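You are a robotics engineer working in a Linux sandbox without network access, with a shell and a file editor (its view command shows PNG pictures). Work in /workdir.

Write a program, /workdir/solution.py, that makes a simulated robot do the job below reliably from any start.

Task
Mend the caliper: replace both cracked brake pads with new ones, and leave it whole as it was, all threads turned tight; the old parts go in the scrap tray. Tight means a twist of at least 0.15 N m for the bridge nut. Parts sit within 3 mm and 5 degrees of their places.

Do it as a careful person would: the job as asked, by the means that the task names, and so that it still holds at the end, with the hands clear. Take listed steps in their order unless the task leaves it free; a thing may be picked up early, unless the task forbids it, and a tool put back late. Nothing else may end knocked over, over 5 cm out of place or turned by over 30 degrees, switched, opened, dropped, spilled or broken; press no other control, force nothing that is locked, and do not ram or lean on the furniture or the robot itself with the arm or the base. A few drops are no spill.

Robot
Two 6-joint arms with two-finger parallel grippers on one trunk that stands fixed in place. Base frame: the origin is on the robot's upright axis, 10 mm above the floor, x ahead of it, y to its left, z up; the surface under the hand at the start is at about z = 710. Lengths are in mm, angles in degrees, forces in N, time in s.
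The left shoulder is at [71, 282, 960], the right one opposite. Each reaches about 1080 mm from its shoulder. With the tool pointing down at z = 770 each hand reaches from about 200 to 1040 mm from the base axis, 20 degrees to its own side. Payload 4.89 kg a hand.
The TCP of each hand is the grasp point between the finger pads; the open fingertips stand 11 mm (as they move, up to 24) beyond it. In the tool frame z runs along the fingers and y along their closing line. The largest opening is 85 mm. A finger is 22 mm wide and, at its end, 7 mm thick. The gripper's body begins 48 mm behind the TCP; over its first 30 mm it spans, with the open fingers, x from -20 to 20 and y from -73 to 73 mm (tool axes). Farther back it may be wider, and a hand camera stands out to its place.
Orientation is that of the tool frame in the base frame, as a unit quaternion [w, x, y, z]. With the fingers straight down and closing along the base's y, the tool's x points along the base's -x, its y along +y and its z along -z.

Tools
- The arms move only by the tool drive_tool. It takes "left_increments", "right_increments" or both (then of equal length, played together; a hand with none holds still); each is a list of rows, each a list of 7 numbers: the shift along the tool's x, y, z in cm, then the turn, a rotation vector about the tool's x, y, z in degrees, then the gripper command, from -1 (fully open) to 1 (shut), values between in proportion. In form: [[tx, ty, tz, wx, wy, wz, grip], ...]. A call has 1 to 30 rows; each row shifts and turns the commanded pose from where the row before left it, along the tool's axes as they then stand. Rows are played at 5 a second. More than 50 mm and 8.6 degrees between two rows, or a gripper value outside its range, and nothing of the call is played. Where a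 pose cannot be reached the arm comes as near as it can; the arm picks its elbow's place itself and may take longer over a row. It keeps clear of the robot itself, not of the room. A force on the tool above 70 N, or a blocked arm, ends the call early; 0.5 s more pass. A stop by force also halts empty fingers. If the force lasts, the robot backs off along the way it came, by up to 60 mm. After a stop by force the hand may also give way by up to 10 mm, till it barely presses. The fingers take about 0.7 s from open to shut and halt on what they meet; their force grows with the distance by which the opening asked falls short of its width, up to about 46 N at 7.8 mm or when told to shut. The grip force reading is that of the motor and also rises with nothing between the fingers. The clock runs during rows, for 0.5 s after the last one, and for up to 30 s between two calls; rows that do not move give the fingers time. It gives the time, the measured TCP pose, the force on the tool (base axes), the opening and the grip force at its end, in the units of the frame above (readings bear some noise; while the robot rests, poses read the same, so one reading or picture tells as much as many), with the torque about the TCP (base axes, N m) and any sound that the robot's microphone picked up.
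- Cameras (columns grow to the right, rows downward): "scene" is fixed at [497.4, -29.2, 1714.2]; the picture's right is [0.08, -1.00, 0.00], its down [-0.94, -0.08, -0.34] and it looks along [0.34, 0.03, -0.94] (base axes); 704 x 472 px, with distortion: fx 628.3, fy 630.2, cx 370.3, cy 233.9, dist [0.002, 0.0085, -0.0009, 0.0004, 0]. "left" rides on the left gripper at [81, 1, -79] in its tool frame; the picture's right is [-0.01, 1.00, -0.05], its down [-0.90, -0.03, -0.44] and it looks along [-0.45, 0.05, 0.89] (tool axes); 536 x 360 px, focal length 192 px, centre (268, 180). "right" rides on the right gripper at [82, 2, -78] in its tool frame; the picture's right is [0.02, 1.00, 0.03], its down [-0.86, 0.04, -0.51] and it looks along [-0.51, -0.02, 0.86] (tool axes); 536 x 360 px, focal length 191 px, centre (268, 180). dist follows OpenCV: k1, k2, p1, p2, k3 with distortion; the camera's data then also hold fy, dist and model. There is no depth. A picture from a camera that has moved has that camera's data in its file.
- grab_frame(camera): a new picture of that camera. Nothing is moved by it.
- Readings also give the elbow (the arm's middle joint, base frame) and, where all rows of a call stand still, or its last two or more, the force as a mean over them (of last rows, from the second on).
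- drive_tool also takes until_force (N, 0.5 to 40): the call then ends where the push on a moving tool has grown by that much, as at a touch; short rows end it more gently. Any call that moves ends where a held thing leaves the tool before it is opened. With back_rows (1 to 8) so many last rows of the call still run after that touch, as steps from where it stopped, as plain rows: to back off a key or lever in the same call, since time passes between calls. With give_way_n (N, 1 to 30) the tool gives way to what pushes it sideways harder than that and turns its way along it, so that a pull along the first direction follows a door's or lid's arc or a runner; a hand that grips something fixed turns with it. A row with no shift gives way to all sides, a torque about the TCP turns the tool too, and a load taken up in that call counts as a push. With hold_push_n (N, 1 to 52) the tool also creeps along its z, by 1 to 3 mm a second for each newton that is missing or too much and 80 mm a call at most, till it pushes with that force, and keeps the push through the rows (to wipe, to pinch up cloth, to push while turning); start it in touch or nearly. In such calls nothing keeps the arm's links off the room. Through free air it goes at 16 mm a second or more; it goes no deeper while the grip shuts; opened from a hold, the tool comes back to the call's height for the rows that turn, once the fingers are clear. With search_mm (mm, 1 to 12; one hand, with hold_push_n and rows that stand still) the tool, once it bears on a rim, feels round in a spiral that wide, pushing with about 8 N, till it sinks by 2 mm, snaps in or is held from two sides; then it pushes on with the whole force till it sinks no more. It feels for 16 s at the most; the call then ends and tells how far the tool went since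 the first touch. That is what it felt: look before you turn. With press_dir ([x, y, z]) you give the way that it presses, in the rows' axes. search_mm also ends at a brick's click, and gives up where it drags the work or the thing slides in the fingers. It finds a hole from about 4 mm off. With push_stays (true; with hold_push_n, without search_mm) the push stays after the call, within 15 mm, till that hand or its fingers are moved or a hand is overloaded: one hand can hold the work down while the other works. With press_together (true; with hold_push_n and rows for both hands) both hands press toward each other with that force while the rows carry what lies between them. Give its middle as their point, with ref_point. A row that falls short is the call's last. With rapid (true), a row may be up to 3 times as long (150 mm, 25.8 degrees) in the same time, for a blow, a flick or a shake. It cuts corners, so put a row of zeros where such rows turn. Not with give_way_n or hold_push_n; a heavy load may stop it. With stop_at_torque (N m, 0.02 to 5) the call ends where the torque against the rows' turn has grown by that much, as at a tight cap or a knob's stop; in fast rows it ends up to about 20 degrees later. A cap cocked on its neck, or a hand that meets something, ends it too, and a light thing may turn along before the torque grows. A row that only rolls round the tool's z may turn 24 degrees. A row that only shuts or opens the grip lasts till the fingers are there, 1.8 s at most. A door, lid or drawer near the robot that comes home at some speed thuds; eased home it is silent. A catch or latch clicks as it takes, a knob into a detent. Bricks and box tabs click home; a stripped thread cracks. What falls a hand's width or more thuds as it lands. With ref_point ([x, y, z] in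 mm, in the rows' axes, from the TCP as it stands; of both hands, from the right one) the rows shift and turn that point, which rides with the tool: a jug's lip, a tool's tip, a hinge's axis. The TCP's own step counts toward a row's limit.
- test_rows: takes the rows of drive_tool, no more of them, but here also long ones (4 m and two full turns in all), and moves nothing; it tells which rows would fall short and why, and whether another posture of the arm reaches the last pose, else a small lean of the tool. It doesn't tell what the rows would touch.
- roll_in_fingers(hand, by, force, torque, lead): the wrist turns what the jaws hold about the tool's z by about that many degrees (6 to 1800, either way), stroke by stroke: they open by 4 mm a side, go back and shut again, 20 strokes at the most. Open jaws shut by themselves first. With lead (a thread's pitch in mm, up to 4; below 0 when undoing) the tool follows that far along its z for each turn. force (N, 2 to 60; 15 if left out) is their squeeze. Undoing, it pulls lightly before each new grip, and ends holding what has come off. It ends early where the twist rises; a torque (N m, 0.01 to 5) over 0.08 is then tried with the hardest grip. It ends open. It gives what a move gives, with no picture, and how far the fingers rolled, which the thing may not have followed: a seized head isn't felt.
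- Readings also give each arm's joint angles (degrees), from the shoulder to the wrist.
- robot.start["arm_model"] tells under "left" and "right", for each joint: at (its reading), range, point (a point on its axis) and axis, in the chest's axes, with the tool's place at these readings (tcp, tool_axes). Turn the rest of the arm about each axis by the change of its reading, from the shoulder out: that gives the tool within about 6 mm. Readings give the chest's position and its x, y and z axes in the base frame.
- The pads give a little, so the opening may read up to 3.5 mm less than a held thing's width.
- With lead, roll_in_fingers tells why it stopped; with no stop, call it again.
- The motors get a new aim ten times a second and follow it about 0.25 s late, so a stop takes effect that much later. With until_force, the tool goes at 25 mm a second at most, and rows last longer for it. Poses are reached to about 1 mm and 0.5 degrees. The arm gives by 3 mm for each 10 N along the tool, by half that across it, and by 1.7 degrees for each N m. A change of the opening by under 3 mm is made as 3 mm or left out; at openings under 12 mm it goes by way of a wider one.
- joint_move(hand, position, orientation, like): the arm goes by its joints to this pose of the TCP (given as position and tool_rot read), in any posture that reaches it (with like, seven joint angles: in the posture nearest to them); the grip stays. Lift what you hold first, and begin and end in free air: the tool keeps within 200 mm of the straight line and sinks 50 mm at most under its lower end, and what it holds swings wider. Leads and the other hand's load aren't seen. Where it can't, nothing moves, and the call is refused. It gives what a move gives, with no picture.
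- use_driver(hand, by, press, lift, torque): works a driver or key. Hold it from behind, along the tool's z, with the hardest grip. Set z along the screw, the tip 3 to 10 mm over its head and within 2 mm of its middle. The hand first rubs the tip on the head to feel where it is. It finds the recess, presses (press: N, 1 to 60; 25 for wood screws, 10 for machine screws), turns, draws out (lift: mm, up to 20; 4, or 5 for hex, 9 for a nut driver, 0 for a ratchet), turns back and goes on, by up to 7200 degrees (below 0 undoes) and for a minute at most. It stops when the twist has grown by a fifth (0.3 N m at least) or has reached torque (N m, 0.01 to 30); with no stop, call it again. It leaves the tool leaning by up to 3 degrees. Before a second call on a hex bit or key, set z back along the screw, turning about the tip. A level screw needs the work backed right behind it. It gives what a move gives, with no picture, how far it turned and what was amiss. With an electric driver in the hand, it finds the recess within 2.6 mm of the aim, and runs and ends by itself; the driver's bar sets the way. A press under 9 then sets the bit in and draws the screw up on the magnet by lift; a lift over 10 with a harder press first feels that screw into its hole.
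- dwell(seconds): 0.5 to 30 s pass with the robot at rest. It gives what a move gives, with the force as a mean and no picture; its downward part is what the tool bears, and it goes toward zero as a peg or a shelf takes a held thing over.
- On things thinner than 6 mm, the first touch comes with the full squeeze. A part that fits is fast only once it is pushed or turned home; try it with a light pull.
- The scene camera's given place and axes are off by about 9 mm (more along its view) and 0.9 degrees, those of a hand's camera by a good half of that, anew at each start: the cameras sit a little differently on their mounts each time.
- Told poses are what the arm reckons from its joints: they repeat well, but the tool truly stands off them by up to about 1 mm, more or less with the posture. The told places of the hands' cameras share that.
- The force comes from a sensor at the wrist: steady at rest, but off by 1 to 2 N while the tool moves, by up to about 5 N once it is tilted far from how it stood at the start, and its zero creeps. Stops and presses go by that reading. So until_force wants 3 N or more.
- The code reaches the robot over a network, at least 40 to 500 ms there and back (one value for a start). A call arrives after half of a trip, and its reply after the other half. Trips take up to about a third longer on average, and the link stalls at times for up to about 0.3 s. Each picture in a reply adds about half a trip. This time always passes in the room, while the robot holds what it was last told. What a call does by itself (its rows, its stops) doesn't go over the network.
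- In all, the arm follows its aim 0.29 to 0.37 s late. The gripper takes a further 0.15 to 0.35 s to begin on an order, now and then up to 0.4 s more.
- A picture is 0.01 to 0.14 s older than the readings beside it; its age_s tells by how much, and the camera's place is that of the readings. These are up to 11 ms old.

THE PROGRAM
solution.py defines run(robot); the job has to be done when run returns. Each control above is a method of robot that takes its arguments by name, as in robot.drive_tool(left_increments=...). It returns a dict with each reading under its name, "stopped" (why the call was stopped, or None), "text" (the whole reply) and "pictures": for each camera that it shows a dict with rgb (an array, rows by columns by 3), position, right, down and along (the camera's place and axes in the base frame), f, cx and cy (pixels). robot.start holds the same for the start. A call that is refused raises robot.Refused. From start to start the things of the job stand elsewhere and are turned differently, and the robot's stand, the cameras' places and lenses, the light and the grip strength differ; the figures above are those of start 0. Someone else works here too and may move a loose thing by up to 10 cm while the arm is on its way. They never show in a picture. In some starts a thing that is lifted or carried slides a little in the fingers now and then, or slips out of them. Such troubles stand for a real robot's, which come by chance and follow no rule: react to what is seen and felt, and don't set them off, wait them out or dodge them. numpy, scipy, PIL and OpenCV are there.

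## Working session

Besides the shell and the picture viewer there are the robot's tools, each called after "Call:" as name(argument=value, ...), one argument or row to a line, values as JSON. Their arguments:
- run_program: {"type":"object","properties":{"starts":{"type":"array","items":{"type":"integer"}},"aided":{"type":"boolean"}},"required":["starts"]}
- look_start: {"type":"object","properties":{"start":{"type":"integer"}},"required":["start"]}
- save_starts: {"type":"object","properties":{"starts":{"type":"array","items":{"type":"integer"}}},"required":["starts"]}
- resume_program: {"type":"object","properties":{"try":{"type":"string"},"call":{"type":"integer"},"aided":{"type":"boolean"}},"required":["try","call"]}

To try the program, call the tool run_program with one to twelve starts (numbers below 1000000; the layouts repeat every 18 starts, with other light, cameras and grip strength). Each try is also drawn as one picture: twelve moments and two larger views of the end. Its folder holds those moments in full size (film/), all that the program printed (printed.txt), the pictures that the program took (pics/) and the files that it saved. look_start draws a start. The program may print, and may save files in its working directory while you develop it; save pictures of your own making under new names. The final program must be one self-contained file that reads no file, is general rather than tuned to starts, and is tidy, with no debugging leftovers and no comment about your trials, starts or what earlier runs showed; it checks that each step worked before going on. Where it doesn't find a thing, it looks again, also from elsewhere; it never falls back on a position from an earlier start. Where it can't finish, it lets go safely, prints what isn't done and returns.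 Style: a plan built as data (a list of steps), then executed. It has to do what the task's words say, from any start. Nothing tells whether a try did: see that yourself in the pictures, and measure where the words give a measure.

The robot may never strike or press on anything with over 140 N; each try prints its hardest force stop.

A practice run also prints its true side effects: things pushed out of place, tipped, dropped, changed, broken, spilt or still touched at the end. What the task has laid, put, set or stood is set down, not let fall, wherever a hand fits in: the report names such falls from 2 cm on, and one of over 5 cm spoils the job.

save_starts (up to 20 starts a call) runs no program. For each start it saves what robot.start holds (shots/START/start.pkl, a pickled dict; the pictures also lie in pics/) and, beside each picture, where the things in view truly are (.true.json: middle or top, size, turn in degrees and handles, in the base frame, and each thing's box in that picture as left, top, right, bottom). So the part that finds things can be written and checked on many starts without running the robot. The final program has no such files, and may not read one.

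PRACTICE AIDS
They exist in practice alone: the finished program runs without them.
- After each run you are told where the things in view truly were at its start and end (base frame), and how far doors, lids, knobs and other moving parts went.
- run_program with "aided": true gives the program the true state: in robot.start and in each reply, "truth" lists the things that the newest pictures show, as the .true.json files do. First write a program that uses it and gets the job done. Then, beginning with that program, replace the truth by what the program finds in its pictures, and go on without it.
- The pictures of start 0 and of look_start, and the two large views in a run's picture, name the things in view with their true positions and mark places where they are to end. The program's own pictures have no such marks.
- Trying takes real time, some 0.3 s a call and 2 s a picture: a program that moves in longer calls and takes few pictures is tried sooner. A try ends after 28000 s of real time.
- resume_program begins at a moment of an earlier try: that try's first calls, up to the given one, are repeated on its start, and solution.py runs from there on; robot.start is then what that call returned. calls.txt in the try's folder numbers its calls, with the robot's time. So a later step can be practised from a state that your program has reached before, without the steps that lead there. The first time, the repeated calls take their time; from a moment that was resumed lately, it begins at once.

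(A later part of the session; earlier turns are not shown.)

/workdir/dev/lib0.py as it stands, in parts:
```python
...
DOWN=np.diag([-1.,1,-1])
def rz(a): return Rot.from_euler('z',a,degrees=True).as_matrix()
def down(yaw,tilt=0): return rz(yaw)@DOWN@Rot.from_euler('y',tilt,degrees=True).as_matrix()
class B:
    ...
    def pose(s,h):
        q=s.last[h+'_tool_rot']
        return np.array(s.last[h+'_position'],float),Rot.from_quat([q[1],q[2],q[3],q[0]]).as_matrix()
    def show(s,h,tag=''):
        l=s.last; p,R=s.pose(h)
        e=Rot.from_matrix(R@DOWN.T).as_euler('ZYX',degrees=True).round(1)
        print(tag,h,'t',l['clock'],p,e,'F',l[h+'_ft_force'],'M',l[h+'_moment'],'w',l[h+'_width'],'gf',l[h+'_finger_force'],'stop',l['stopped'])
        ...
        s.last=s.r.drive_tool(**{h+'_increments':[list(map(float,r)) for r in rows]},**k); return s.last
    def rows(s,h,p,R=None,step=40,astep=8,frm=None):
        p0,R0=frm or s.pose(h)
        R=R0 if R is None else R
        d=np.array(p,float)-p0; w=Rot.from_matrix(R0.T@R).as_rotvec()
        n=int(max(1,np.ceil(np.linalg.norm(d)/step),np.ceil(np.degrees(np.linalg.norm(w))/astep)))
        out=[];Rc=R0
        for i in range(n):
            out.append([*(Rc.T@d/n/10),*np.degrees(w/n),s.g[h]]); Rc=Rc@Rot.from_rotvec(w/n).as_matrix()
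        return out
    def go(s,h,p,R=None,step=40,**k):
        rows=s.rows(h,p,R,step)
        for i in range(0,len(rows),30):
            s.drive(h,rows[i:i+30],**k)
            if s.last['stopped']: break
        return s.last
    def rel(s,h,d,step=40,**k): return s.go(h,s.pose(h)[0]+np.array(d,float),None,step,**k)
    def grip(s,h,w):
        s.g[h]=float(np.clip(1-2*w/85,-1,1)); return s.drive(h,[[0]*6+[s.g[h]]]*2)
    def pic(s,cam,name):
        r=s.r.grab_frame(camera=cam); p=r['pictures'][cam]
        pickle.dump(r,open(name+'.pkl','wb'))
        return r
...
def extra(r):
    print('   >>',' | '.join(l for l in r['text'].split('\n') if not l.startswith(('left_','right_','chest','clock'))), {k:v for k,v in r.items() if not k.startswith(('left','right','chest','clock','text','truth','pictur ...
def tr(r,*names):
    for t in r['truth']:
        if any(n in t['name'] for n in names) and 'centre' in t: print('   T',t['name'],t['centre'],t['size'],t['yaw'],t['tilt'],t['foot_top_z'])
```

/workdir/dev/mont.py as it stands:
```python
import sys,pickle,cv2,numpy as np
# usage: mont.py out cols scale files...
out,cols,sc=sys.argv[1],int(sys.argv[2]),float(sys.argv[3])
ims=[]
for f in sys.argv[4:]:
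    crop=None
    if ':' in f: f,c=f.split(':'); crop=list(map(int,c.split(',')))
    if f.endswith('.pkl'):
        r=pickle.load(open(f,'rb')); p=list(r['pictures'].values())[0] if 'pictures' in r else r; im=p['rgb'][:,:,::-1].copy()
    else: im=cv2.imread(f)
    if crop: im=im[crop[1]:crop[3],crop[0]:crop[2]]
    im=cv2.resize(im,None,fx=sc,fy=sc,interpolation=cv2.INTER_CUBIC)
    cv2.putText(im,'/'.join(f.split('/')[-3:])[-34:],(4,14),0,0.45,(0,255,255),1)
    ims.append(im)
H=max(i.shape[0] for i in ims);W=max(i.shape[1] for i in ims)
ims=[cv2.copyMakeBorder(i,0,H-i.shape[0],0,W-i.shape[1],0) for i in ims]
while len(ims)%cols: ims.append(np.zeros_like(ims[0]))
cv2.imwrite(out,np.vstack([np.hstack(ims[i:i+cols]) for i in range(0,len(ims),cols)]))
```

```bash
cd /workdir; tail -3 runs/004_start0/calls.txt; cat dev/lib0.py > solution.py; cat >> solution.py <<'E'
def run(robot):
    b=B(robot)
    h='left'
    def park(x,y):
        b.rel(h,[0,0,40],step=10); b.show(h); b.pic(h,'n%d'%y)
        b.go(h,[x,y,866],down(5)); b.go(h,[x,y,745],step=20)
        b.rel(h,[0,0,-15],step=1,until_force=4); b.show(h,'touch'); extra(b.last)
        b.grip(h,26); b.rel(h,[0,0,60],step=20); r=b.pic(h,'p%d'%y); tr(r,'nut')
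        b.rel(h,[0,0,70])
    park(680,100)
    b.go(h,[829,-37,860],down(5)); b.show(h); b.pic(h,'s0')
    b.go(h,[829,-37,813.5],down(5),step=10); b.show(h)
    for i in range(5):
        b.last=robot.roll_in_fingers(hand=h,by=-1800,force=25,lead=-1.25); b.show(h,'roll'); extra(b.last)
        if b.last['stopped'] or b.last[h+'_width']<15: break
    b.g[h]=1
    park(680,40)
    b.grip(h,45)
    b.go(h,[823,26,860],down(95)); b.show(h); b.pic(h,'b0')
    b.go(h,[823,26,815],down(95),step=10); b.show(h); b.pic(h,'b1')
    b.grip(h,0); b.show(h); b.pic(h,'b2')
    b.rel(h,[0,0,10],step=2); b.show(h); extra(b.last)
    b.rel(h,[0,0,40],step=5); b.show(h); r=b.pic(h,'b3'); tr(r,'bridge','spring')
    b.go(h,[700,250,865],down(95)); r=b.pic('scene','b4'); tr(r,'bridge','spring')
    b.go(h,[700,250,760],step=20)
    b.rel(h,[0,0,-25],step=1,until_force=4); b.show(h,'touch'); extra(b.last)
    b.grip(h,85); b.rel(h,[0,0,60],step=20); r=b.pic(h,'b5'); tr(r,'bridge')
    b.go(h,[660,250,780],down(5)); b.pic(h,'b6')
    b.rel(h,[0,0,90])
    b.go(h,[823,26,840],down(5)); b.pic(h,'c0')
    b.go(h,[863,26,840],down(5)); b.pic(h,'c1')
    b.go(h,[823,40,835],down(95)); b.pic(h,'c2')
    b.go(h,[823,12,835],down(-85)); r=b.pic(h,'c3'); tr(r,'spring')
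E
```

```text
17 192.2 s grab_frame
18 210.0 s roll_in_fingers
19 210.2 s grab_frame
```

Call:
resume_program(
  try="004_start0",
  call=19,
  aided=true,
)

```text
start 0: the program ran to its end; ended at 465 s after 52 calls; force stops 0; side effects: none; picture: runs/005_start0/film.png
truly, at the start (base frame, mm): new brake pad middle [869.0, 220.0, 750.0], turned -74.0 degrees; new brake pad middle [840.0, 320.0, 750.0], turned -74.0 degrees; pad spring middle [823.0, 26.0, 781.0], turned -85.0 degrees; caliper bridge middle [823.0, 26.0, 790.0], turned -85.0 degrees; bridge nut middle [818.0, 89.0, 793.0], turned -85.0 degrees; bridge nut middle [829.0, -37.0, 793.0], turned -85.0 degrees; cracked brake pad middle [842.0, 28.0, 761.0], turned -85.0 degrees; cracked brake pad middle [805.0, 25.0, 761.0], turned 95.0 degrees; scrap tray top [749.0, -273.0, 714.0], turned -109.0 degrees; pad rack middle [854.0, 270.0, 721.0], turned -74.0 degrees; scrap tray middle [749.0, -273.0, 727.0], turned -109.0 degrees; socket wrench middle [913.0, -163.0, 770.0], turned -39.0 degrees; brake caliper middle [823.0, 26.0, 756.0], turned -85.0 degrees
truly, at the end (base frame, mm): new brake pad middle [869.0, 220.0, 750.0], turned -74.0 degrees; new brake pad middle [840.0, 320.0, 750.0], turned -74.0 degrees; pad spring middle [823.0, 26.0, 781.0], turned -85.0 degrees; caliper bridge middle [700.0, 251.0, 723.0], turned -85.0 degrees; bridge nut middle [679.0, 100.0, 715.0], turned 95.0 degrees; bridge nut middle [680.0, 40.0, 715.0], turned 95.0 degrees; cracked brake pad middle [842.0, 28.0, 761.0], turned -85.0 degrees; cracked brake pad middle [805.0, 25.0, 761.0], turned 95.0 degrees; scrap tray top [749.0, -273.0, 714.0], turned -109.0 degrees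; brake caliper middle [823.0, 26.0, 756.0], turned -85.0 degrees; socket wrench middle [913.0, -163.0, 770.0], turned -39.0 degrees; wrench stand middle [913.0, -163.0, 722.0], turned -39.0 degrees; pad rack middle [854.0, 270.0, 721.0], turned -74.0 degrees; leaflet middle [1108.0, 130.0, 837.0], turned -95.0 degrees; scrap tray middle [749.0, -273.0, 727.0], turned -109.0 degrees
w a turn about the tool's z of: [200.0, -150.0] | stopped in row 13 (left hand): the force on the tool changed by as much as was asked; the commanded pose now lies on the row's line, as far along as the tool got {}
   T bridge nut [679.0, 100.0, 715.0] [12.0, 14.0, 10.0] 95.0 0 [710.0, 720.0]
   T bridge nut [680.0, 40.0, 715.0] [12.0, 14.0, 10.0] 95.0 0 [710.0, 720.0]
 left t 427.7 [822.5  25.8 860.1] [95.2 -0.1  0.1] F [0.8, 0.8, -0.3] M [-0.1, 0.12, 0.02] w 45.2 gf 0.0 stop None
 left t 429.9 [822.7  25.6 817.7] [94.9 -0.1 -0.1] F [-0.5, 1.4, 5.2] M [-0.05, 0.17, 0.0] w 45.6 gf 1.5 stop None
 left t 432.2 [823.1  25.2 816.5] [94.9  0.  -0.2] F [0.3, 0.0, 3.4] M [-0.02, 0.15, 0.05] w 12.8 gf 45.6 stop None
 left t 434.3 [823.1  25.4 825.2] [94.9  0.  -0.3] F [0.7, 0.7, -1.4] M [-0.13, 0.11, 0.0] w 12.8 gf 46.0 stop None
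   >> left joints allow a turn about the tool's z of: [280.0, -60.0] {}
 left t 436.7 [822.9  25.4 865.6] [94.9  0.  -0.2] F [0.7, 0.5, -1.1] M [-0.06, 0.1, 0.0] w 12.8 gf 45.9 stop None
   T pad spring [823.0, 26.0, 781.0] [149.0, 39.0, 11.0] -85.0 0 [775.0, 787.0]
   T caliper bridge [823.0, 27.0, 839.0] [153.0, 20.0, 26.0] -85.0 0 [826.0, 852.0]
   T bridge nut [679.0, 100.0, 715.0] [12.0, 14.0, 10.0] 95.0 0 [710.0, 720.0]
   T bridge nut [680.0, 40.0, 715.0] [12.0, 14.0, 10.0] 95.0 0 [710.0, 720.0]
   T pad spring [823.0, 26.0, 781.0] [149.0, 39.0, 11.0] -85.0 0 [775.0, 787.0]
   T caliper bridge [700.0, 253.0, 837.0] [153.0, 20.0, 26.0] -85.0 0 [824.0, 851.0]
   T bridge nut [679.0, 100.0, 715.0] [12.0, 14.0, 10.0] 95.0 0 [710.0, 720.0]
   T bridge nut [680.0, 40.0, 715.0] [12.0, 14.0, 10.0] 95.0 0 [710.0, 720.0]
touch left t 445.1 [700.1 249.6 749.8] [94.9  0.   0. ] F [0.9, 0.8, 0.3] M [-0.11, 0.13, 0.03] w 12.8 gf 45.6 stop stopped in row 14 (left hand): the force on the tool changed by as much as was asked; the commanded pose now lies on the row's line, as far along as the tool got
   >> left joints allow a turn about the tool's z of: [270.0, -70.0] | stopped in row 14 (left hand): the force on the tool changed by as much as was asked; the commanded pose now lies on the row's line, as far along as the tool got {}
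   T caliper bridge [700.0, 251.0, 723.0] [153.0, 20.0, 26.0] -85.0 0 [710.0, 736.0]
   T bridge nut [679.0, 100.0, 715.0] [12.0, 14.0, 10.0] 95.0 0 [710.0, 720.0]
   T bridge nut [680.0, 40.0, 715.0] [12.0, 14.0, 10.0] 95.0 0 [710.0, 720.0]
   T pad spring [823.0, 26.0, 781.0] [149.0, 39.0, 11.0] -85.0 0 [775.0, 787.0]
```

```bash
cd /workdir; R=runs/005_start0; python3 dev/mont.py dev/a.png 3 1.1 $R/n100.pkl $R/p100.pkl $R/s0.pkl $R/b2.pkl $R/b3.pkl $R/b5.pkl; python3 dev/mont.py dev/b.png 2 2.5 $R/b6.pkl:100,40,440,280 $R/c0.pkl:100,40,440,280 $R/c1.pkl:100,0,440,240 $R/c2.pkl:100,0,440,260
```

```text
(no output)
```

View /workdir/dev/a.png

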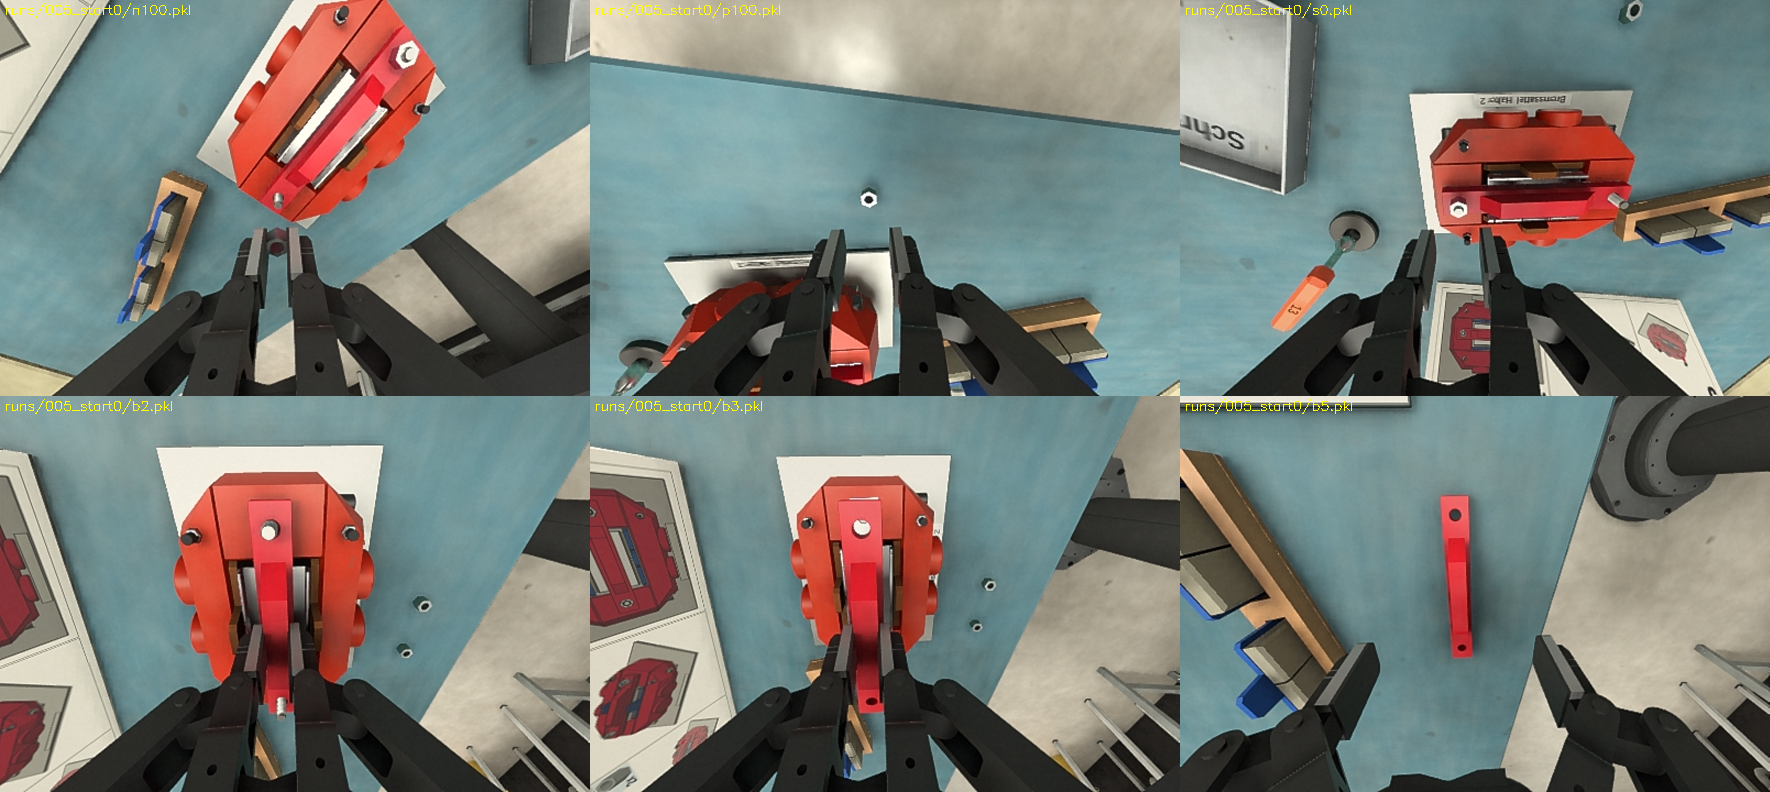

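View /workdir/dev/b.png

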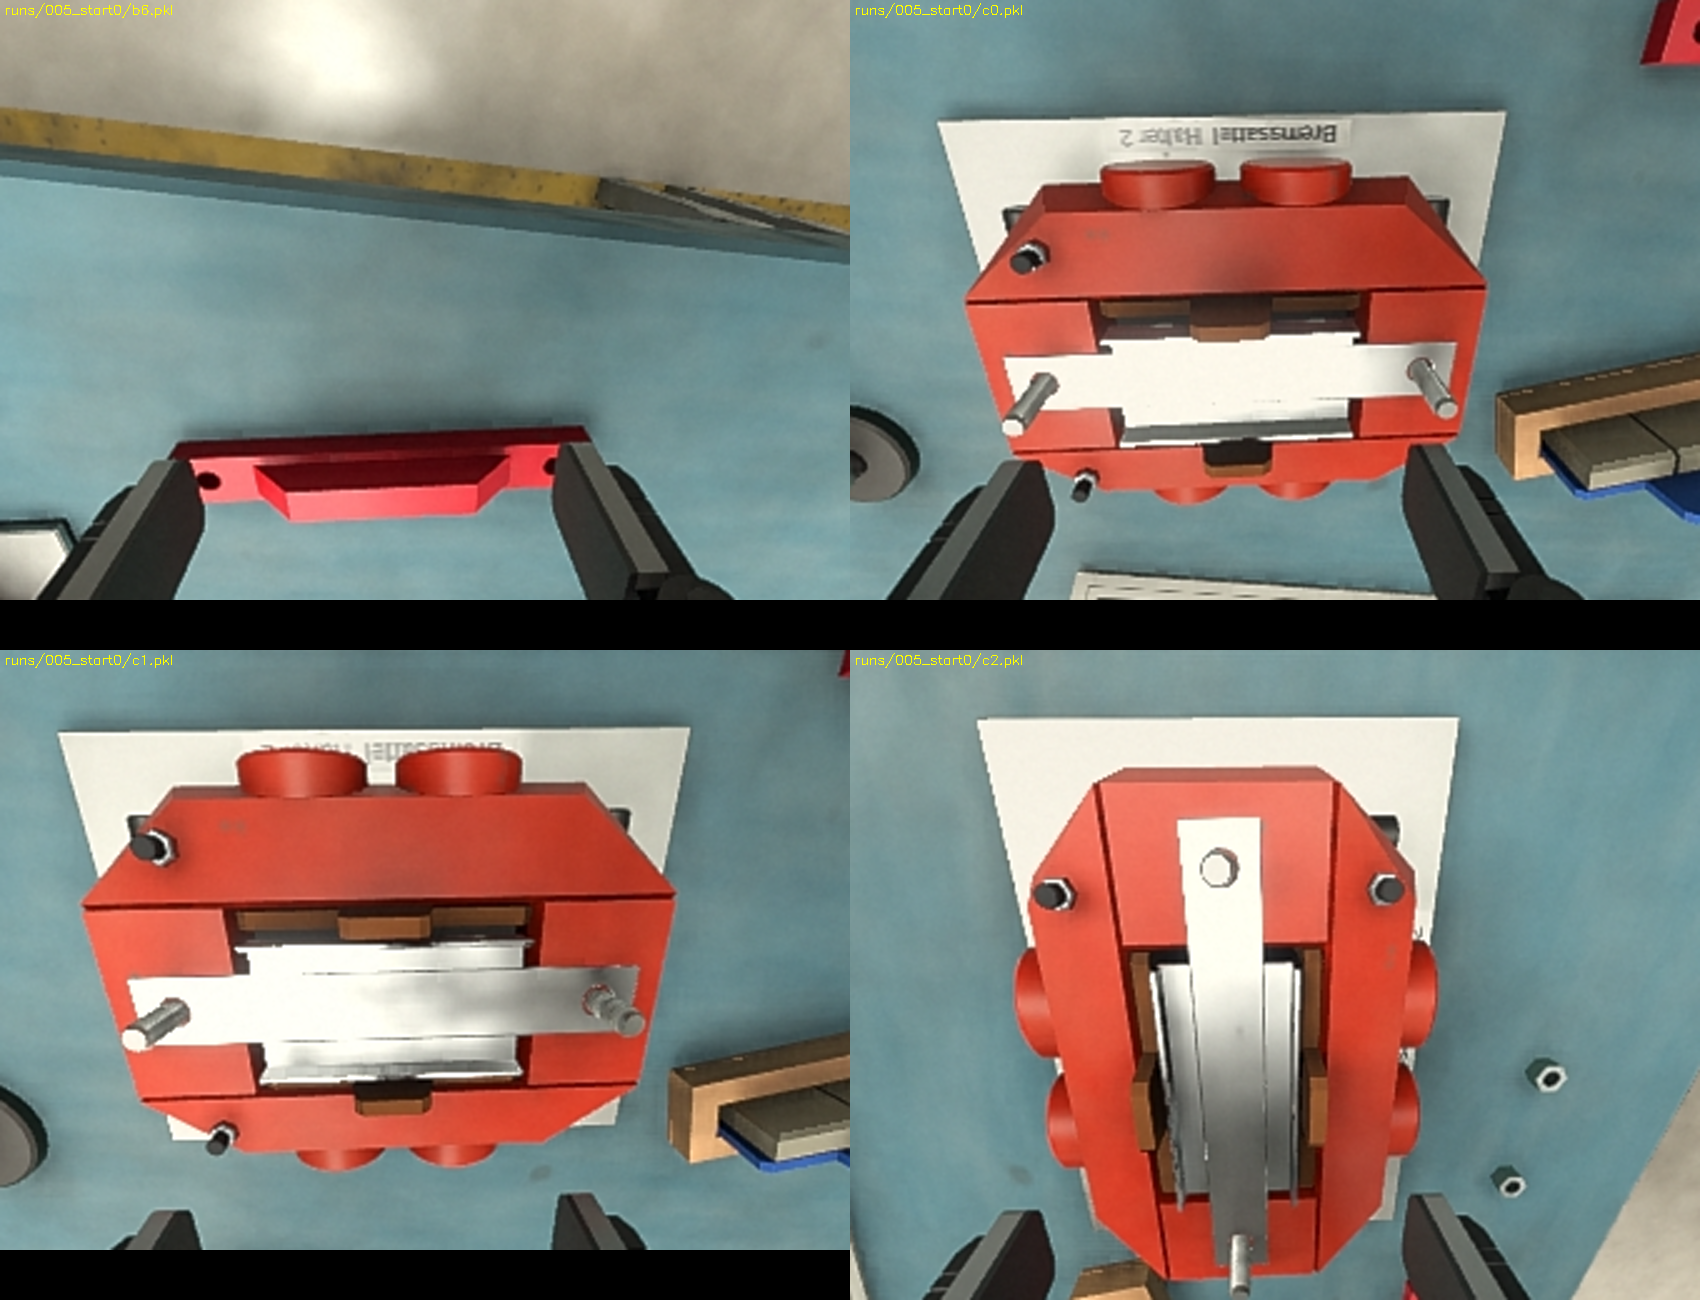

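```bash
cd /workdir; head -22 runs/005_start0/printed.txt | cut -c1-170; tail -1 runs/005_start0/calls.txt; python3 - <<'E'
import pickle,numpy as np
for i in range(18):
    st=pickle.load(open(f'shots/{i}/start.pkl','rb'))
    s=''
    for h in ('left','right'):
        p=st['pictures'][h]; D=np.diag([-1,1,-1])
        s+=f"{(D@(p['position']-st[h+'_position'])).round(0)} {(D@p['along']).round(2)} {p['f']} {p['cx']} {p['cy']} {p['rgb'].shape[:2]} {p.get('dist')} | "
    print(i,s,st['pictures']['scene']['f'],st['pictures']['scene']['rgb'].shape[:2],st['chest position'])
E
cat dev/lib0.py > solution.py; cat >> solution.py <<'E'
def run(robot):
    b=B(robot)
    h='left'
    C=np.array([823.4,26.2,0]); u=rz(5)@[1,0,0]; v=rz(5)@[0,1,0]
    Z=np.array([0,0,1.])
    b.grip(h,52)
    b.go(h,C-26*v+830*Z,down(-85)); b.show(h); b.pic(h,'a0')
    b.go(h,C-26*v+801*Z,down(-85),step=5); b.show(h); b.pic(h,'a1')
    b.grip(h,36); b.show(h); b.pic(h,'a2')
    b.rel(h,[0,0,30],step=2); b.show(h); extra(b.last); b.pic(h,'a3')
    b.rel(h,[0,0,30],step=10); b.show(h); r=b.pic(h,'a4'); tr(r,'spring')
    b.go(h,[700,-60,860],down(-85)); b.go(h,[700,-60,745],step=20)
    b.rel(h,[0,0,-25],step=1,until_force=4); b.show(h,'touch')
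    b.grip(h,52); b.rel(h,[0,0,50],step=20); r=b.pic(h,'a5'); tr(r,'spring')
    b.rel(h,[0,0,70]); b.grip(h,85)
    b.go(h,C-50*v+840*Z,down(-85)); b.pic(h,'b0')
    b.grip(h,20)
    for k,sg in enumerate((1,-1)):
        b.go(h,C+sg*24.5*u+860*Z,down(-85)); b.show(h)
        b.go(h,C+sg*24.5*u+804*Z,down(-85),step=8); b.show(h); b.pic(h,'c0%d'%k)
        b.grip(h,0); b.show(h); b.pic(h,'c1%d'%k)
        b.rel(h,[0,0,20],step=2); b.show(h); extra(b.last)
        b.rel(h,[0,0,70],step=8); b.show(h); r=b.pic(h,'c2%d'%k); tr(r,'cracked')
        b.go(h,[730+k*70,450,894],down(-90)); b.show(h); r=b.pic(h,'c3%d'%k)
        b.go(h,[730+k*70,450,800],step=20)
        b.rel(h,[0,0,-25],step=1,until_force=4); b.show(h,'touch')
        b.grip(h,20); b.rel(h,[0,0,50],step=20); r=b.pic(h,'c4%d'%k); tr(r,'cracked')
        b.rel(h,[0,0,50])
    b.grip(h,85)
    b.go(h,[770,450,820],down(0)); b.pic(h,'d0')
    b.rel(h,[0,0,50])
    b.go(h,C+50*u+840*Z,down(5)); b.pic(h,'d1')
    b.go(h,C+10*u+840*Z,down(5)); b.pic(h,'d2')
    b.go(h,C-50*v+840*Z,down(-85)); b.pic(h,'d3')
    b.go(h,C-81*v+830*Z,down(-85)); b.pic(h,'d4')
E
```

```text
 left t 211.9 [818.1  90.1 866.6] [135.   -0.5   0.7] F [0.5, 0.6, -0.5] M [-0.08, 0.06, -0.02] w 12.1 gf 45.8 stop None
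touch left t 221.6 [680.1 100.1 737.1] [ 4.9 -0.   0.1] F [-0.1, 0.1, 0.8] M [-0.03, -0.01, 0.04] w 12.1 gf 46.0 stop stopped in row 11 (left hand): the force on the tool
   >> left joints allow a turn about the tool's z of: [190.0, -150.0] | stopped in row 11 (left hand): the force on the tool changed by as much as was asked; the commande
   T bridge nut [679.0, 100.0, 715.0] [12.0, 14.0, 10.0] 95.0 0 [710.0, 720.0]
   T bridge nut [829.0, -37.0, 793.0] [12.0, 14.0, 10.0] -85.0 0 [788.0, 798.0]
 left t 228.2 [829. -37. 859.] [4.9 0.1 0.2] F [0.0, 0.4, -0.3] M [-0.06, -0.03, 0.03] w 26.0 gf 0.2 stop None
 left t 230.3 [828.7 -36.7 813.8] [ 4.9  0.1 -0.3] F [0.0, 0.0, 0.9] M [-0.06, 0.01, 0.03] w 26.0 gf 0.0 stop None
roll left t 298.0 [829.2 -37.1 817.1] [125.    0.7  -0.6] F [0.6, 0.4, 0.0] M [-0.05, 0.09, 0.0] w 19.2 gf 0.1 stop None
   >> fingers rolled: -840.0 | strokes: 6 {'fingers rolled': -840.0, 'strokes': 6}
roll left t 360.7 [828.8 -36.7 819.1] [124.6  -0.3  -0.8] F [0.4, 0.3, 0.0] M [-0.05, 0.04, 0.02] w 19.2 gf 0.1 stop None
   >> fingers rolled: -720.0 | strokes: 5 {'fingers rolled': -720.0, 'strokes': 5}
roll left t 406.9 [829.3 -36.6 825.7] [124.6  -0.9  -0.4] F [0.5, 0.7, -0.5] M [-0.12, 0.05, 0.0] w 12.1 gf 46.0 stop it has come off its thread and is still held
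   >> fingers rolled: -540.0 | strokes: 4 | stopped: it has come off its thread and is still held {'fingers rolled': -540.0, 'strokes': 4}
 left t 408.5 [829.2 -36.8 865.9] [124.6  -0.9  -0.3] F [0.4, 0.6, -0.3] M [-0.08, 0.04, 0.0] w 12.1 gf 45.6 stop None
touch left t 418.1 [680.3  39.6 736.5] [5.3 0.2 0.1] F [0.2, 0.4, 0.8] M [-0.06, 0.07, 0.01] w 12.1 gf 45.6 stop stopped in row 13 (left hand): the force on the tool chan
   >> left joints allow a turn about the tool's z of: [200.0, -150.0] | stopped in row 13 (left hand): the force on the tool changed by as much as was asked; the commande
   T bridge nut [679.0, 100.0, 715.0] [12.0, 14.0, 10.0] 95.0 0 [710.0, 720.0]
   T bridge nut [680.0, 40.0, 715.0] [12.0, 14.0, 10.0] 95.0 0 [710.0, 720.0]
 left t 427.7 [822.5  25.8 860.1] [95.2 -0.1  0.1] F [0.8, 0.8, -0.3] M [-0.1, 0.12, 0.02] w 45.2 gf 0.0 stop None
 left t 429.9 [822.7  25.6 817.7] [94.9 -0.1 -0.1] F [-0.5, 1.4, 5.2] M [-0.05, 0.17, 0.0] w 45.6 gf 1.5 stop None
 left t 432.2 [823.1  25.2 816.5] [94.9  0.  -0.2] F [0.3, 0.0, 3.4] M [-0.02, 0.15, 0.05] w 12.8 gf 45.6 stop None
 left t 434.3 [823.1  25.4 825.2] [94.9  0.  -0.3] F [0.7, 0.7, -1.4] M [-0.13, 0.11, 0.0] w 12.8 gf 46.0 stop None
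71 464.5 s grab_frame
0 [ 81.   2. -80.] [-0.44  0.05  0.89] 192.1 268.0 180.0 (360, 536) None | [ 82.   2. -79.] [-0.51 -0.02  0.86] 190.8 268.0 180.0 (360, 536) None |  628.3 (472, 704) [0.1, -0.0, 959.9]
1 [ 77.  -2. -82.] [-0.42 -0.    0.91] 200.2 268.0 180.0 (360, 536) None | [ 77.  -1. -77.] [-0.42  0.06  0.91] 170.4 268.0 180.0 (360, 536) None |  615.9 (472, 704) [0.0, -0.1, 960.0]
2 [ 82.  -6. -82.] [-0.45  0.05  0.89] 198.8 268.0 180.0 (360, 536) None | [ 83.   6. -78.] [-0.44  0.06  0.89] 166.8 268.0 180.0 (360, 536) None |  564.5 (472, 704) [-0.1, 0.1, 960.0]
3 [ 75.  -1. -81.] [-0.51  0.02  0.86] 168.2 268.0 180.0 (360, 536) None | [ 76.  -0. -73.] [-0.4  -0.06  0.92] 180.1 268.0 180.0 (360, 536) None |  571.4 (472, 704) [-0.1, -0.2, 960.1]
4 [ 80.  -1. -79.] [-0.5  -0.01  0.87] 209.0 268.0 180.0 (360, 536) None | [ 81.  -6. -78.] [-0.43  0.03  0.9 ] 204.8 268.0 180.0 (360, 536) None |  622.1 (472, 704) [-0.0, -0.1, 960.1]
5 [ 80.   2. -79.] [-0.4   0.04  0.91] 203.0 268.0 180.0 (360, 536) None | [ 79.   2. -77.] [-0.49  0.02  0.87] 205.0 268.0 180.0 (360, 536) None |  609.8 (472, 704) [-0.1, 0.1, 960.2]
6 [ 84.   0. -82.] [-0.5   0.04  0.87] 169.9 268.0 180.0 (360, 536) None | [ 81.  -6. -79.] [-0.43  0.06  0.9 ] 183.0 268.0 180.0 (360, 536) None |  579.7 (472, 704) [0.1, 0.0, 959.9]
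7 [ 75.   6. -76.] [-0.44  0.04  0.9 ] 179.8 268.0 180.0 (360, 536) None | [ 76.  -2. -75.] [-0.44 -0.01  0.9 ] 173.0 268.0 180.0 (360, 536) None |  622.1 (472, 704) [-0.0, 0.0, 960.1]
8 [ 85.   5. -82.] [-0.48 -0.03  0.88] 198.0 268.0 180.0 (360, 536) None | [ 85.  -5. -78.] [-0.42  0.01  0.91] 187.8 268.0 180.0 (360, 536) None |  634.6 (472, 704) [0.1, -0.1, 960.0]
9 [ 80.  -4. -78.] [-0.45 -0.    0.89] 192.4 268.0 180.0 (360, 536) None | [ 76.   2. -78.] [-0.42 -0.02  0.91] 197.3 268.0 180.0 (360, 536) None |  628.3 (472, 704) [-0.1, 0.0, 960.0]
10 [ 77.   6. -77.] [-0.39 -0.03  0.92] 183.2 268.0 180.0 (360, 536) None | [ 77.   0. -79.] [-0.5   0.02  0.86] 180.3 268.0 180.0 (360, 536) None |  647.3 (472, 704) [0.1, 0.1, 960.2]
11 [ 83.   4. -79.] [-0.37 -0.06  0.93] 168.6 268.0 180.0 (360, 536) None | [ 78.  -6. -77.] [-0.46 -0.06  0.89] 195.5 268.0 180.0 (360, 536) None |  572.0 (472, 704) [-0.1, 0.1, 960.0]
12 [ 76.   5. -79.] [-0.45  0.03  0.89] 204.0 268.0 180.0 (360, 536) None | [ 82.  -2. -80.] [-0.4  -0.    0.92] 170.0 268.0 180.0 (360, 536) None |  635.6 (472, 704) [-0.2, 0.0, 960.0]
13 [ 80.   1. -82.] [-0.38  0.07  0.92] 193.8 268.0 180.0 (360, 536) None | [ 86.   6. -81.] [-0.44 -0.05  0.9 ] 198.9 268.0 180.0 (360, 536) None |  538.9 (472, 704) [0.1, -0.0, 960.0]
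14 [ 82.  -1. -80.] [-0.42  0.01  0.91] 184.2 268.0 180.0 (360, 536) None | [ 79.  -4. -76.] [-0.36  0.07  0.93] 171.7 268.0 180.0 (360, 536) None |  574.0 (472, 704) [-0.1, -0.1, 960.0]
15 [ 77.  -4. -77.] [-0.39 -0.06  0.92] 186.6 268.0 180.0 (360, 536) None | [ 81.  -1. -75.] [-0.48 -0.02  0.88] 172.9 268.0 180.0 (360, 536) None |  487.2 (472, 704) [-0.2, -0.1, 959.8]
16 [ 74.  -6. -77.] [-0.4  -0.06  0.91] 203.1 268.0 180.0 (360, 536) None | [ 86.   3. -82.] [-0.49  0.02  0.87] 174.9 268.0 180.0 (360, 536) None |  622.1 (472, 704) [0.0, -0.0, 960.0]
17 [ 84.  -1. -80.] [-0.42  0.01  0.91] 209.6 268.0 180.0 (360, 536) None | [ 81.   2. -78.] [-0.47 -0.06  0.88] 169.6 268.0 180.0 (360, 536) None |  446.3 (472, 704) [-0.1, 0.1, 960.0]
```

Call:
resume_program(
  try="005_start0",
  call=71,
  aided=true,
)

```text
start 0: the program ran to its end; ended at 559 s after 67 calls; force stops 0; side effects: none; picture: runs/006_start0/film.png
truly, at the start (base frame, mm): new brake pad middle [869.0, 220.0, 750.0], turned -74.0 degrees; new brake pad middle [840.0, 320.0, 750.0], turned -74.0 degrees; pad spring middle [823.0, 26.0, 781.0], turned -85.0 degrees; caliper bridge middle [823.0, 26.0, 790.0], turned -85.0 degrees; bridge nut middle [818.0, 89.0, 793.0], turned -85.0 degrees; bridge nut middle [829.0, -37.0, 793.0], turned -85.0 degrees; cracked brake pad middle [842.0, 28.0, 761.0], turned -85.0 degrees; cracked brake pad middle [805.0, 25.0, 761.0], turned 95.0 degrees; scrap tray top [749.0, -273.0, 714.0], turned -109.0 degrees; pad rack middle [854.0, 270.0, 721.0], turned -74.0 degrees; scrap tray middle [749.0, -273.0, 727.0], turned -109.0 degrees; socket wrench middle [913.0, -163.0, 770.0], turned -39.0 degrees; brake caliper middle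 [823.0, 26.0, 756.0], turned -85.0 degrees
truly, at the end (base frame, mm): new brake pad middle [869.0, 220.0, 750.0], turned -74.0 degrees; new brake pad middle [840.0, 320.0, 750.0], turned -74.0 degrees; pad spring middle [823.0, 26.0, 781.0], turned -85.0 degrees; caliper bridge middle [700.0, 251.0, 723.0], turned -85.0 degrees; bridge nut middle [679.0, 100.0, 715.0], turned 95.0 degrees; bridge nut middle [680.0, 40.0, 715.0], turned 95.0 degrees; cracked brake pad middle [842.0, 28.0, 761.0], turned -85.0 degrees; cracked brake pad middle [805.0, 25.0, 761.0], turned 95.0 degrees; scrap tray top [749.0, -273.0, 714.0], turned -109.0 degrees; pad rack middle [854.0, 270.0, 721.0], turned -74.0 degrees; scrap tray middle [749.0, -273.0, 727.0], turned -109.0 degrees; socket wrench middle [913.0, -163.0, 770.0], turned -39.0 degrees
5, 0.3, -0.3] M [-0.06, 0.07, 0.02] w 19.6 gf 0.1 stop None
 left t 496.9 [803.1  19.9 961. ] [1.563e+02 1.000e-01 9.000e-01] F [1.1, 0.6, -0.2] M [-0.09, 0.14, 0.0] w 19.6 gf 0.1 stop None
 left t 498.8 [803.1  19.8 961. ] [1.563e+02 1.000e-01 9.000e-01] F [1.1, 0.7, 0.0] M [-0.09, 0.14, 0.01] w 0.0 gf 37.3 stop None
 left t 501.9 [802.9  20.  981. ] [1.563e+02 1.000e-01 9.000e-01] F [0.8, 0.6, 0.1] M [-0.1, 0.12, -0.02] w 0.0 gf 37.0 stop None
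   >> left joints allow a turn about the tool's z of: [350.0, 0.0] {}
 left t 504.5 [ 803.3   20.8 1051. ] [1.563e+02 1.000e-01 9.000e-01] F [0.7, 1.3, -0.2] M [-0.2, 0.1, 0.01] w 0.0 gf 37.0 stop None
   T cracked brake pad [842.0, 28.0, 761.0] [84.0, 16.0, 69.0] -85.0 0 [727.0, 796.0]
   T cracked brake pad [805.0, 25.0, 761.0] [84.0, 16.0, 69.0] 95.0 0 [727.0, 796.0]
 left t 505.8 [ 802.7   25.  1050.4] [156.8   0.2   1.4] F [0.6, 0.1, 0.3] M [0.0, 0.1, 0.0] w 0.0 gf 36.9 stop None
touch left t 517.8 [728.2 450.2 777.1] [156.8   0.2   1.4] F [0.6, 0.5, 0.4] M [-0.07, 0.06, 0.04] w 0.0 gf 37.1 stop None
   T cracked brake pad [842.0, 28.0, 761.0] [84.0, 16.0, 69.0] -85.0 0 [727.0, 796.0]
   T cracked brake pad [805.0, 25.0, 761.0] [84.0, 16.0, 69.0] 95.0 0 [727.0, 796.0]
 left t 523.9 [742.8 358.9 872.8] [-178.1   -0.2    1.1] F [0.5, 1.1, -0.4] M [-0.15, 0.11, 0.0] w 20.1 gf 0.0 stop None
 left t 526.0 [741.8 357.6 871.8] [-178.1   -0.3    1.6] F [0.5, 1.1, 0.1] M [-0.16, 0.09, 0.03] w 20.1 gf 0.1 stop None
 left t 527.9 [741.9 357.5 871.9] [-178.1   -0.3    1.7] F [0.5, 1.1, 0.1] M [-0.17, 0.08, 0.03] w 0.0 gf 36.5 stop None
 left t 531.0 [741.5 357.5 891.8] [-178.1   -0.3    1.6] F [0.3, 0.8, -0.1] M [-0.15, 0.05, -0.03] w 0.0 gf 36.8 stop None
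   >> left joints allow a turn about the tool's z of: [350.0, 0.0] {}
 left t 533.6 [741.5 357.5 962.2] [-178.1   -0.3    1.6] F [0.6, 0.7, -0.3] M [-0.09, 0.1, -0.01] w 0.0 gf 36.8 stop None
   T cracked brake pad [842.0, 28.0, 761.0] [84.0, 16.0, 69.0] -85.0 0 [727.0, 796.0]
   T cracked brake pad [805.0, 25.0, 761.0] [84.0, 16.0, 69.0] 95.0 0 [727.0, 796.0]
 left t 535.1 [742.4 358.6 961.7] [-178.1   -0.3    1.7] F [0.6, 0.9, -0.2] M [-0.13, 0.06, 0.0] w 0.0 gf 37.3 stop None
touch left t 544.0 [798.9 449.  774.4] [-178.1   -0.3    1.6] F [0.7, 1.2, 0.3] M [-0.17, 0.1, 0.03] w 0.0 gf 36.9 stop None
   T cracked brake pad [842.0, 28.0, 761.0] [84.0, 16.0, 69.0] -85.0 0 [727.0, 796.0]
   T cracked brake pad [805.0, 25.0, 761.0] [84.0, 16.0, 69.0] 95.0 0 [727.0, 796.0]
```

```bash
cd /workdir; R=runs/006_start0; head -14 $R/printed.txt | cut -c1-170; python3 dev/mont.py dev/a.png 3 1.7 $R/{a2,a4,a5,b0,c20,c41,d0,d1,d3}.pkl:100,0,440,320
```

```text
 left t 467.5 [823.2  31.1 835.4] [ 1.572e+02 -2.000e-01 -1.000e-01] F [0.9, 0.4, 0.3] M [-0.07, 0.12, 0.01] w 52.4 gf 0.1 stop None
 left t 468.8 [823.9  32.5 835.3] [1.577e+02 1.000e-01 3.000e-01] F [0.5, 0.7, 0.0] M [-0.1, 0.08, -0.01] w 52.4 gf 0.0 stop None
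 left t 470.8 [823.9  32.4 835.3] [1.577e+02 1.000e-01 3.000e-01] F [0.6, 0.7, 0.2] M [-0.1, 0.09, -0.01] w 36.4 gf 0.1 stop None
 left t 474.9 [823.7  32.1 865.1] [1.577e+02 1.000e-01 3.000e-01] F [0.7, 0.6, -0.3] M [-0.08, 0.08, 0.01] w 36.4 gf 0.2 stop None
   >> left joints allow a turn about the tool's z of: [350.0, 0.0] {}
 left t 476.6 [823.9  32.1 895.5] [1.577e+02 1.000e-01 3.000e-01] F [0.5, 0.8, -0.2] M [-0.1, 0.07, -0.01] w 36.4 gf 0.1 stop None
   T pad spring [823.0, 26.0, 781.0] [149.0, 39.0, 11.0] -85.0 0 [775.0, 787.0]
touch left t 485.2 [801.6  18.3 842.7] [156.3  -0.    0.9] F [0.4, 0.6, 0.1] M [-0.09, 0.04, 0.01] w 36.4 gf 0.0 stop None
   T pad spring [823.0, 26.0, 781.0] [149.0, 39.0, 11.0] -85.0 0 [775.0, 787.0]
 left t 495.9 [802.   18.6 962.4] [1.563e+02 1.000e-01 9.000e-01] F [0.5, 0.3, -0.3] M [-0.06, 0.07, 0.02] w 19.6 gf 0.1 stop None
 left t 496.9 [803.1  19.9 961. ] [1.563e+02 1.000e-01 9.000e-01] F [1.1, 0.6, -0.2] M [-0.09, 0.14, 0.0] w 19.6 gf 0.1 stop None
 left t 498.8 [803.1  19.8 961. ] [1.563e+02 1.000e-01 9.000e-01] F [1.1, 0.7, 0.0] M [-0.09, 0.14, 0.01] w 0.0 gf 37.3 stop None
 left t 501.9 [802.9  20.  981. ] [1.563e+02 1.000e-01 9.000e-01] F [0.8, 0.6, 0.1] M [-0.1, 0.12, -0.02] w 0.0 gf 37.0 stop None
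   >> left joints allow a turn about the tool's z of: [350.0, 0.0] {}
```

View /workdir/dev/a.png

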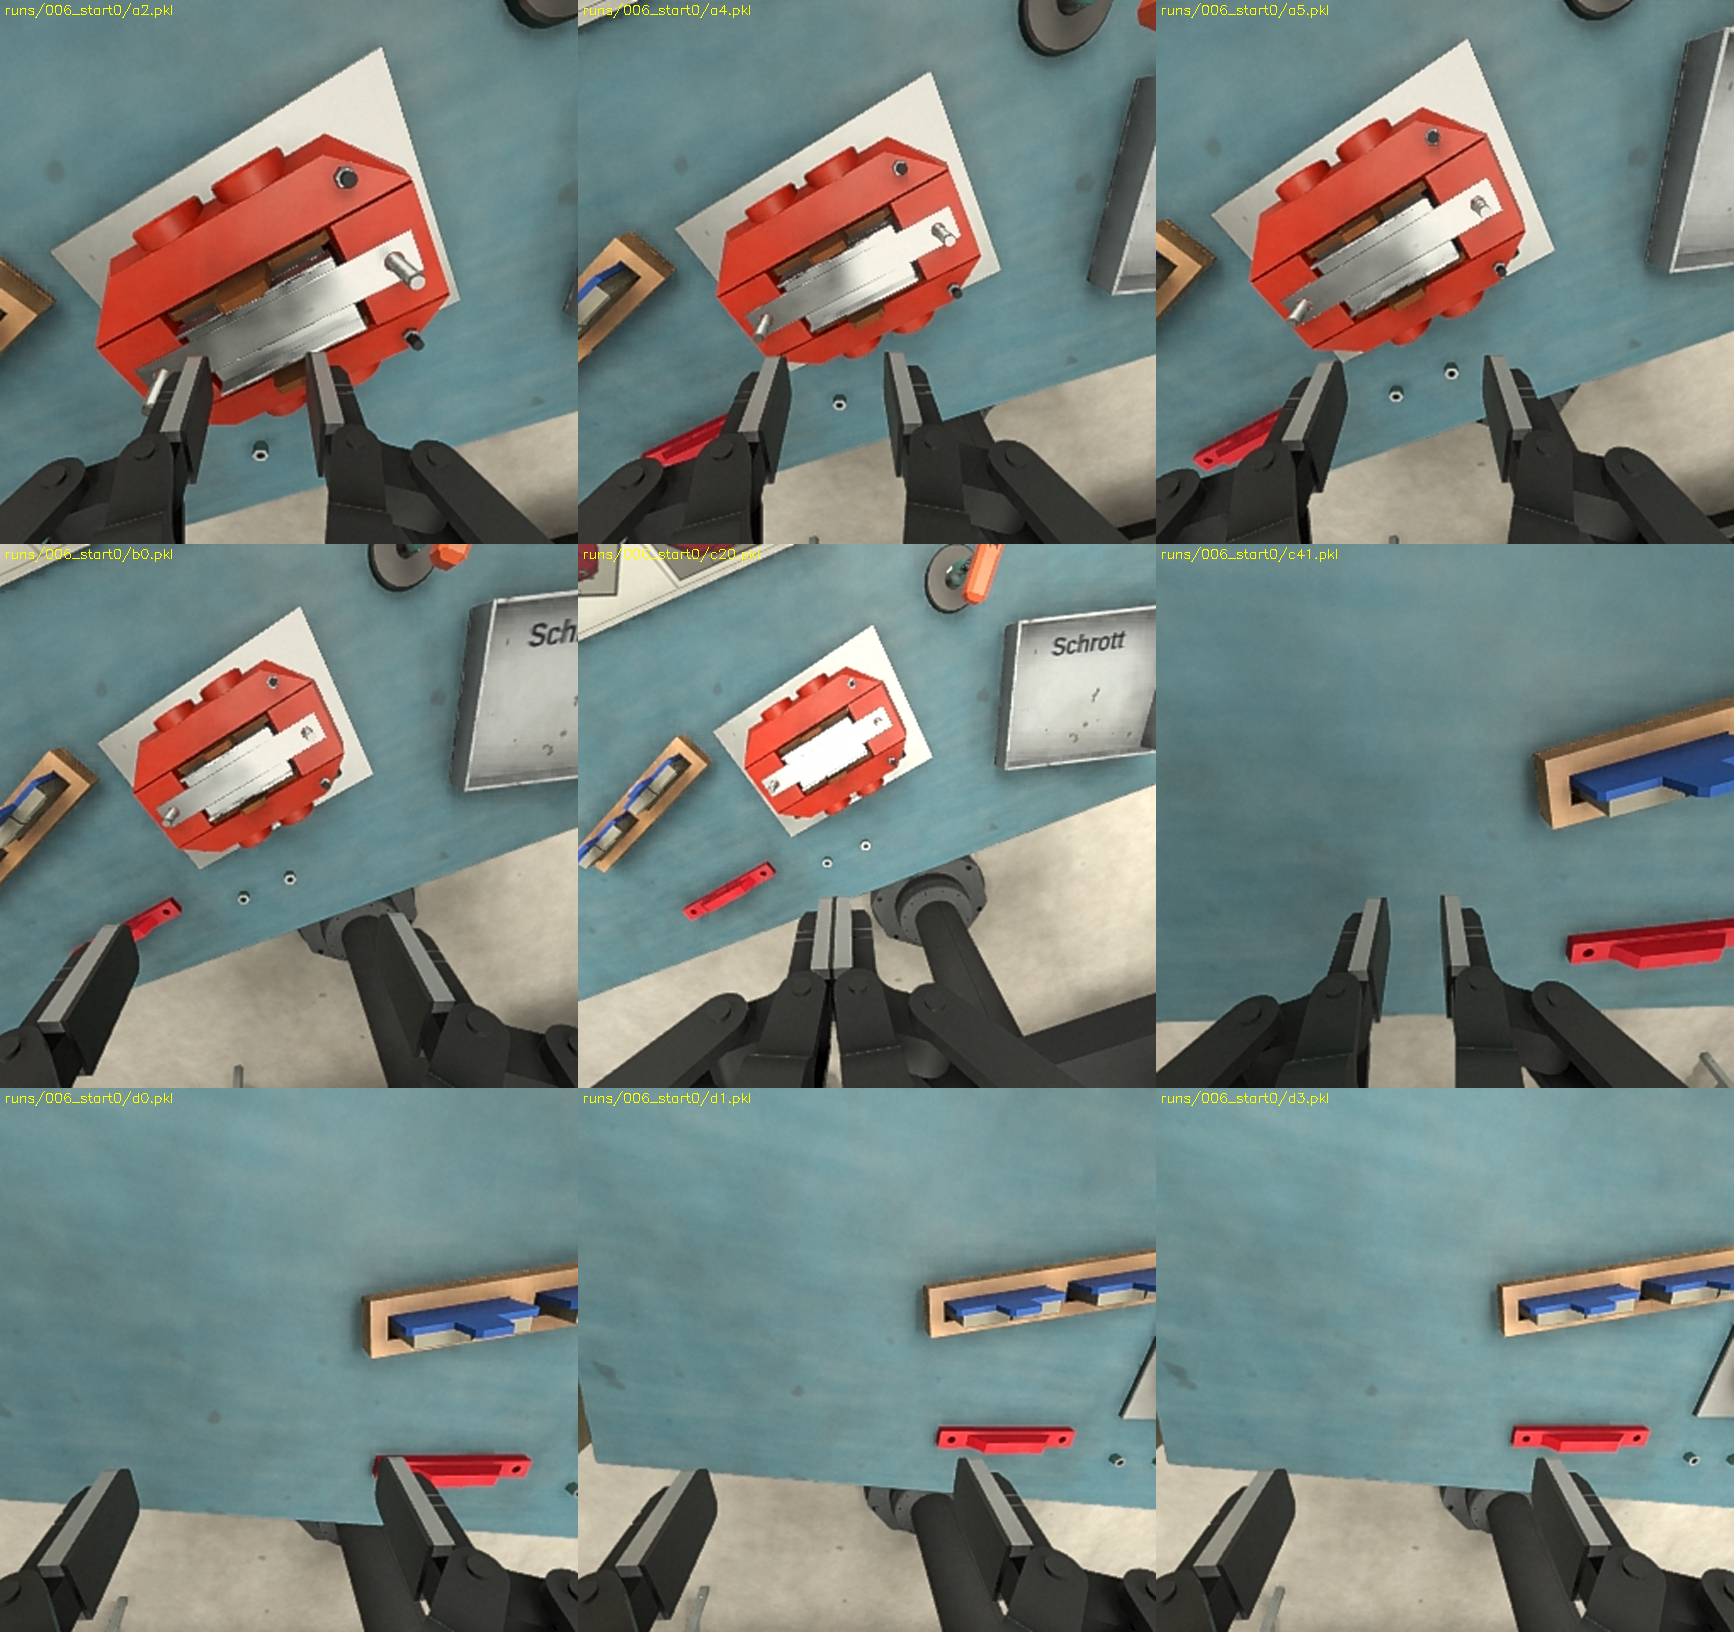

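```bash
cd /workdir && python3 - <<'E'
s=open('dev/lib0.py').read()
a=s.index("    def rows(s,h"); b=s.index("    def go(s,h")
s=s[:a]+'''    def split(s,h,p,R):
        z=R[:,2]; ax=np.cross([0,0,-1.],z); n=np.linalg.norm(ax)
        t=ax/n*np.arctan2(n,-z[2]) if n>1e-9 else np.zeros(3)
        Y=Rot.from_rotvec(-t).as_matrix()@R@DOWN.T
        yaw=np.degrees(np.arctan2(Y[1,0],Y[0,0]))
        sg=1 if h=='left' else -1
        w=p-242*z-[60,420*sg,0]
        az=np.degrees(np.arctan2(w[1],w[0])+sg*np.arcsin(134/np.hypot(w[0],w[1])))
        return az+(yaw-az+180)%360-180,t
    def rows(s,h,p,R=None,step=40,astep=7.5,frm=None):
        p0,R0=frm or s.pose(h)
        R=R0 if R is None else R
        p=np.array(p,float); d=p-p0
        y0,t0=s.split(h,p0,R0); y1,t1=s.split(h,p,R)
        n=int(max(1,np.ceil(np.linalg.norm(d)/step),np.ceil((abs(y1-y0)+np.degrees(np.linalg.norm(t1-t0)))/astep)))
        out=[];Rc=R0
        for i in range(1,n+1):
            k=i/n; Rn=Rot.from_rotvec(t0+k*(t1-t0)).as_matrix()@rz(y0+k*(y1-y0))@DOWN
            out.append([*(Rc.T@d/n/10),*np.degrees(Rot.from_matrix(Rc.T@Rn).as_rotvec()),s.g[h]]); Rc=Rn
        return out
'''+s[b:]
old=open('dev/lib0.py').read()
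sol=open('solution.py').read()
open('dev/lib0.py','w').write(s)
open('solution.py','w').write(s+sol[len(old):])
E
tail -5 runs/005_start0/calls.txt
```

```text
67 458.1 s grab_frame
68 461.4 s drive_tool
69 461.6 s grab_frame
70 464.3 s drive_tool
71 464.5 s grab_frame
```

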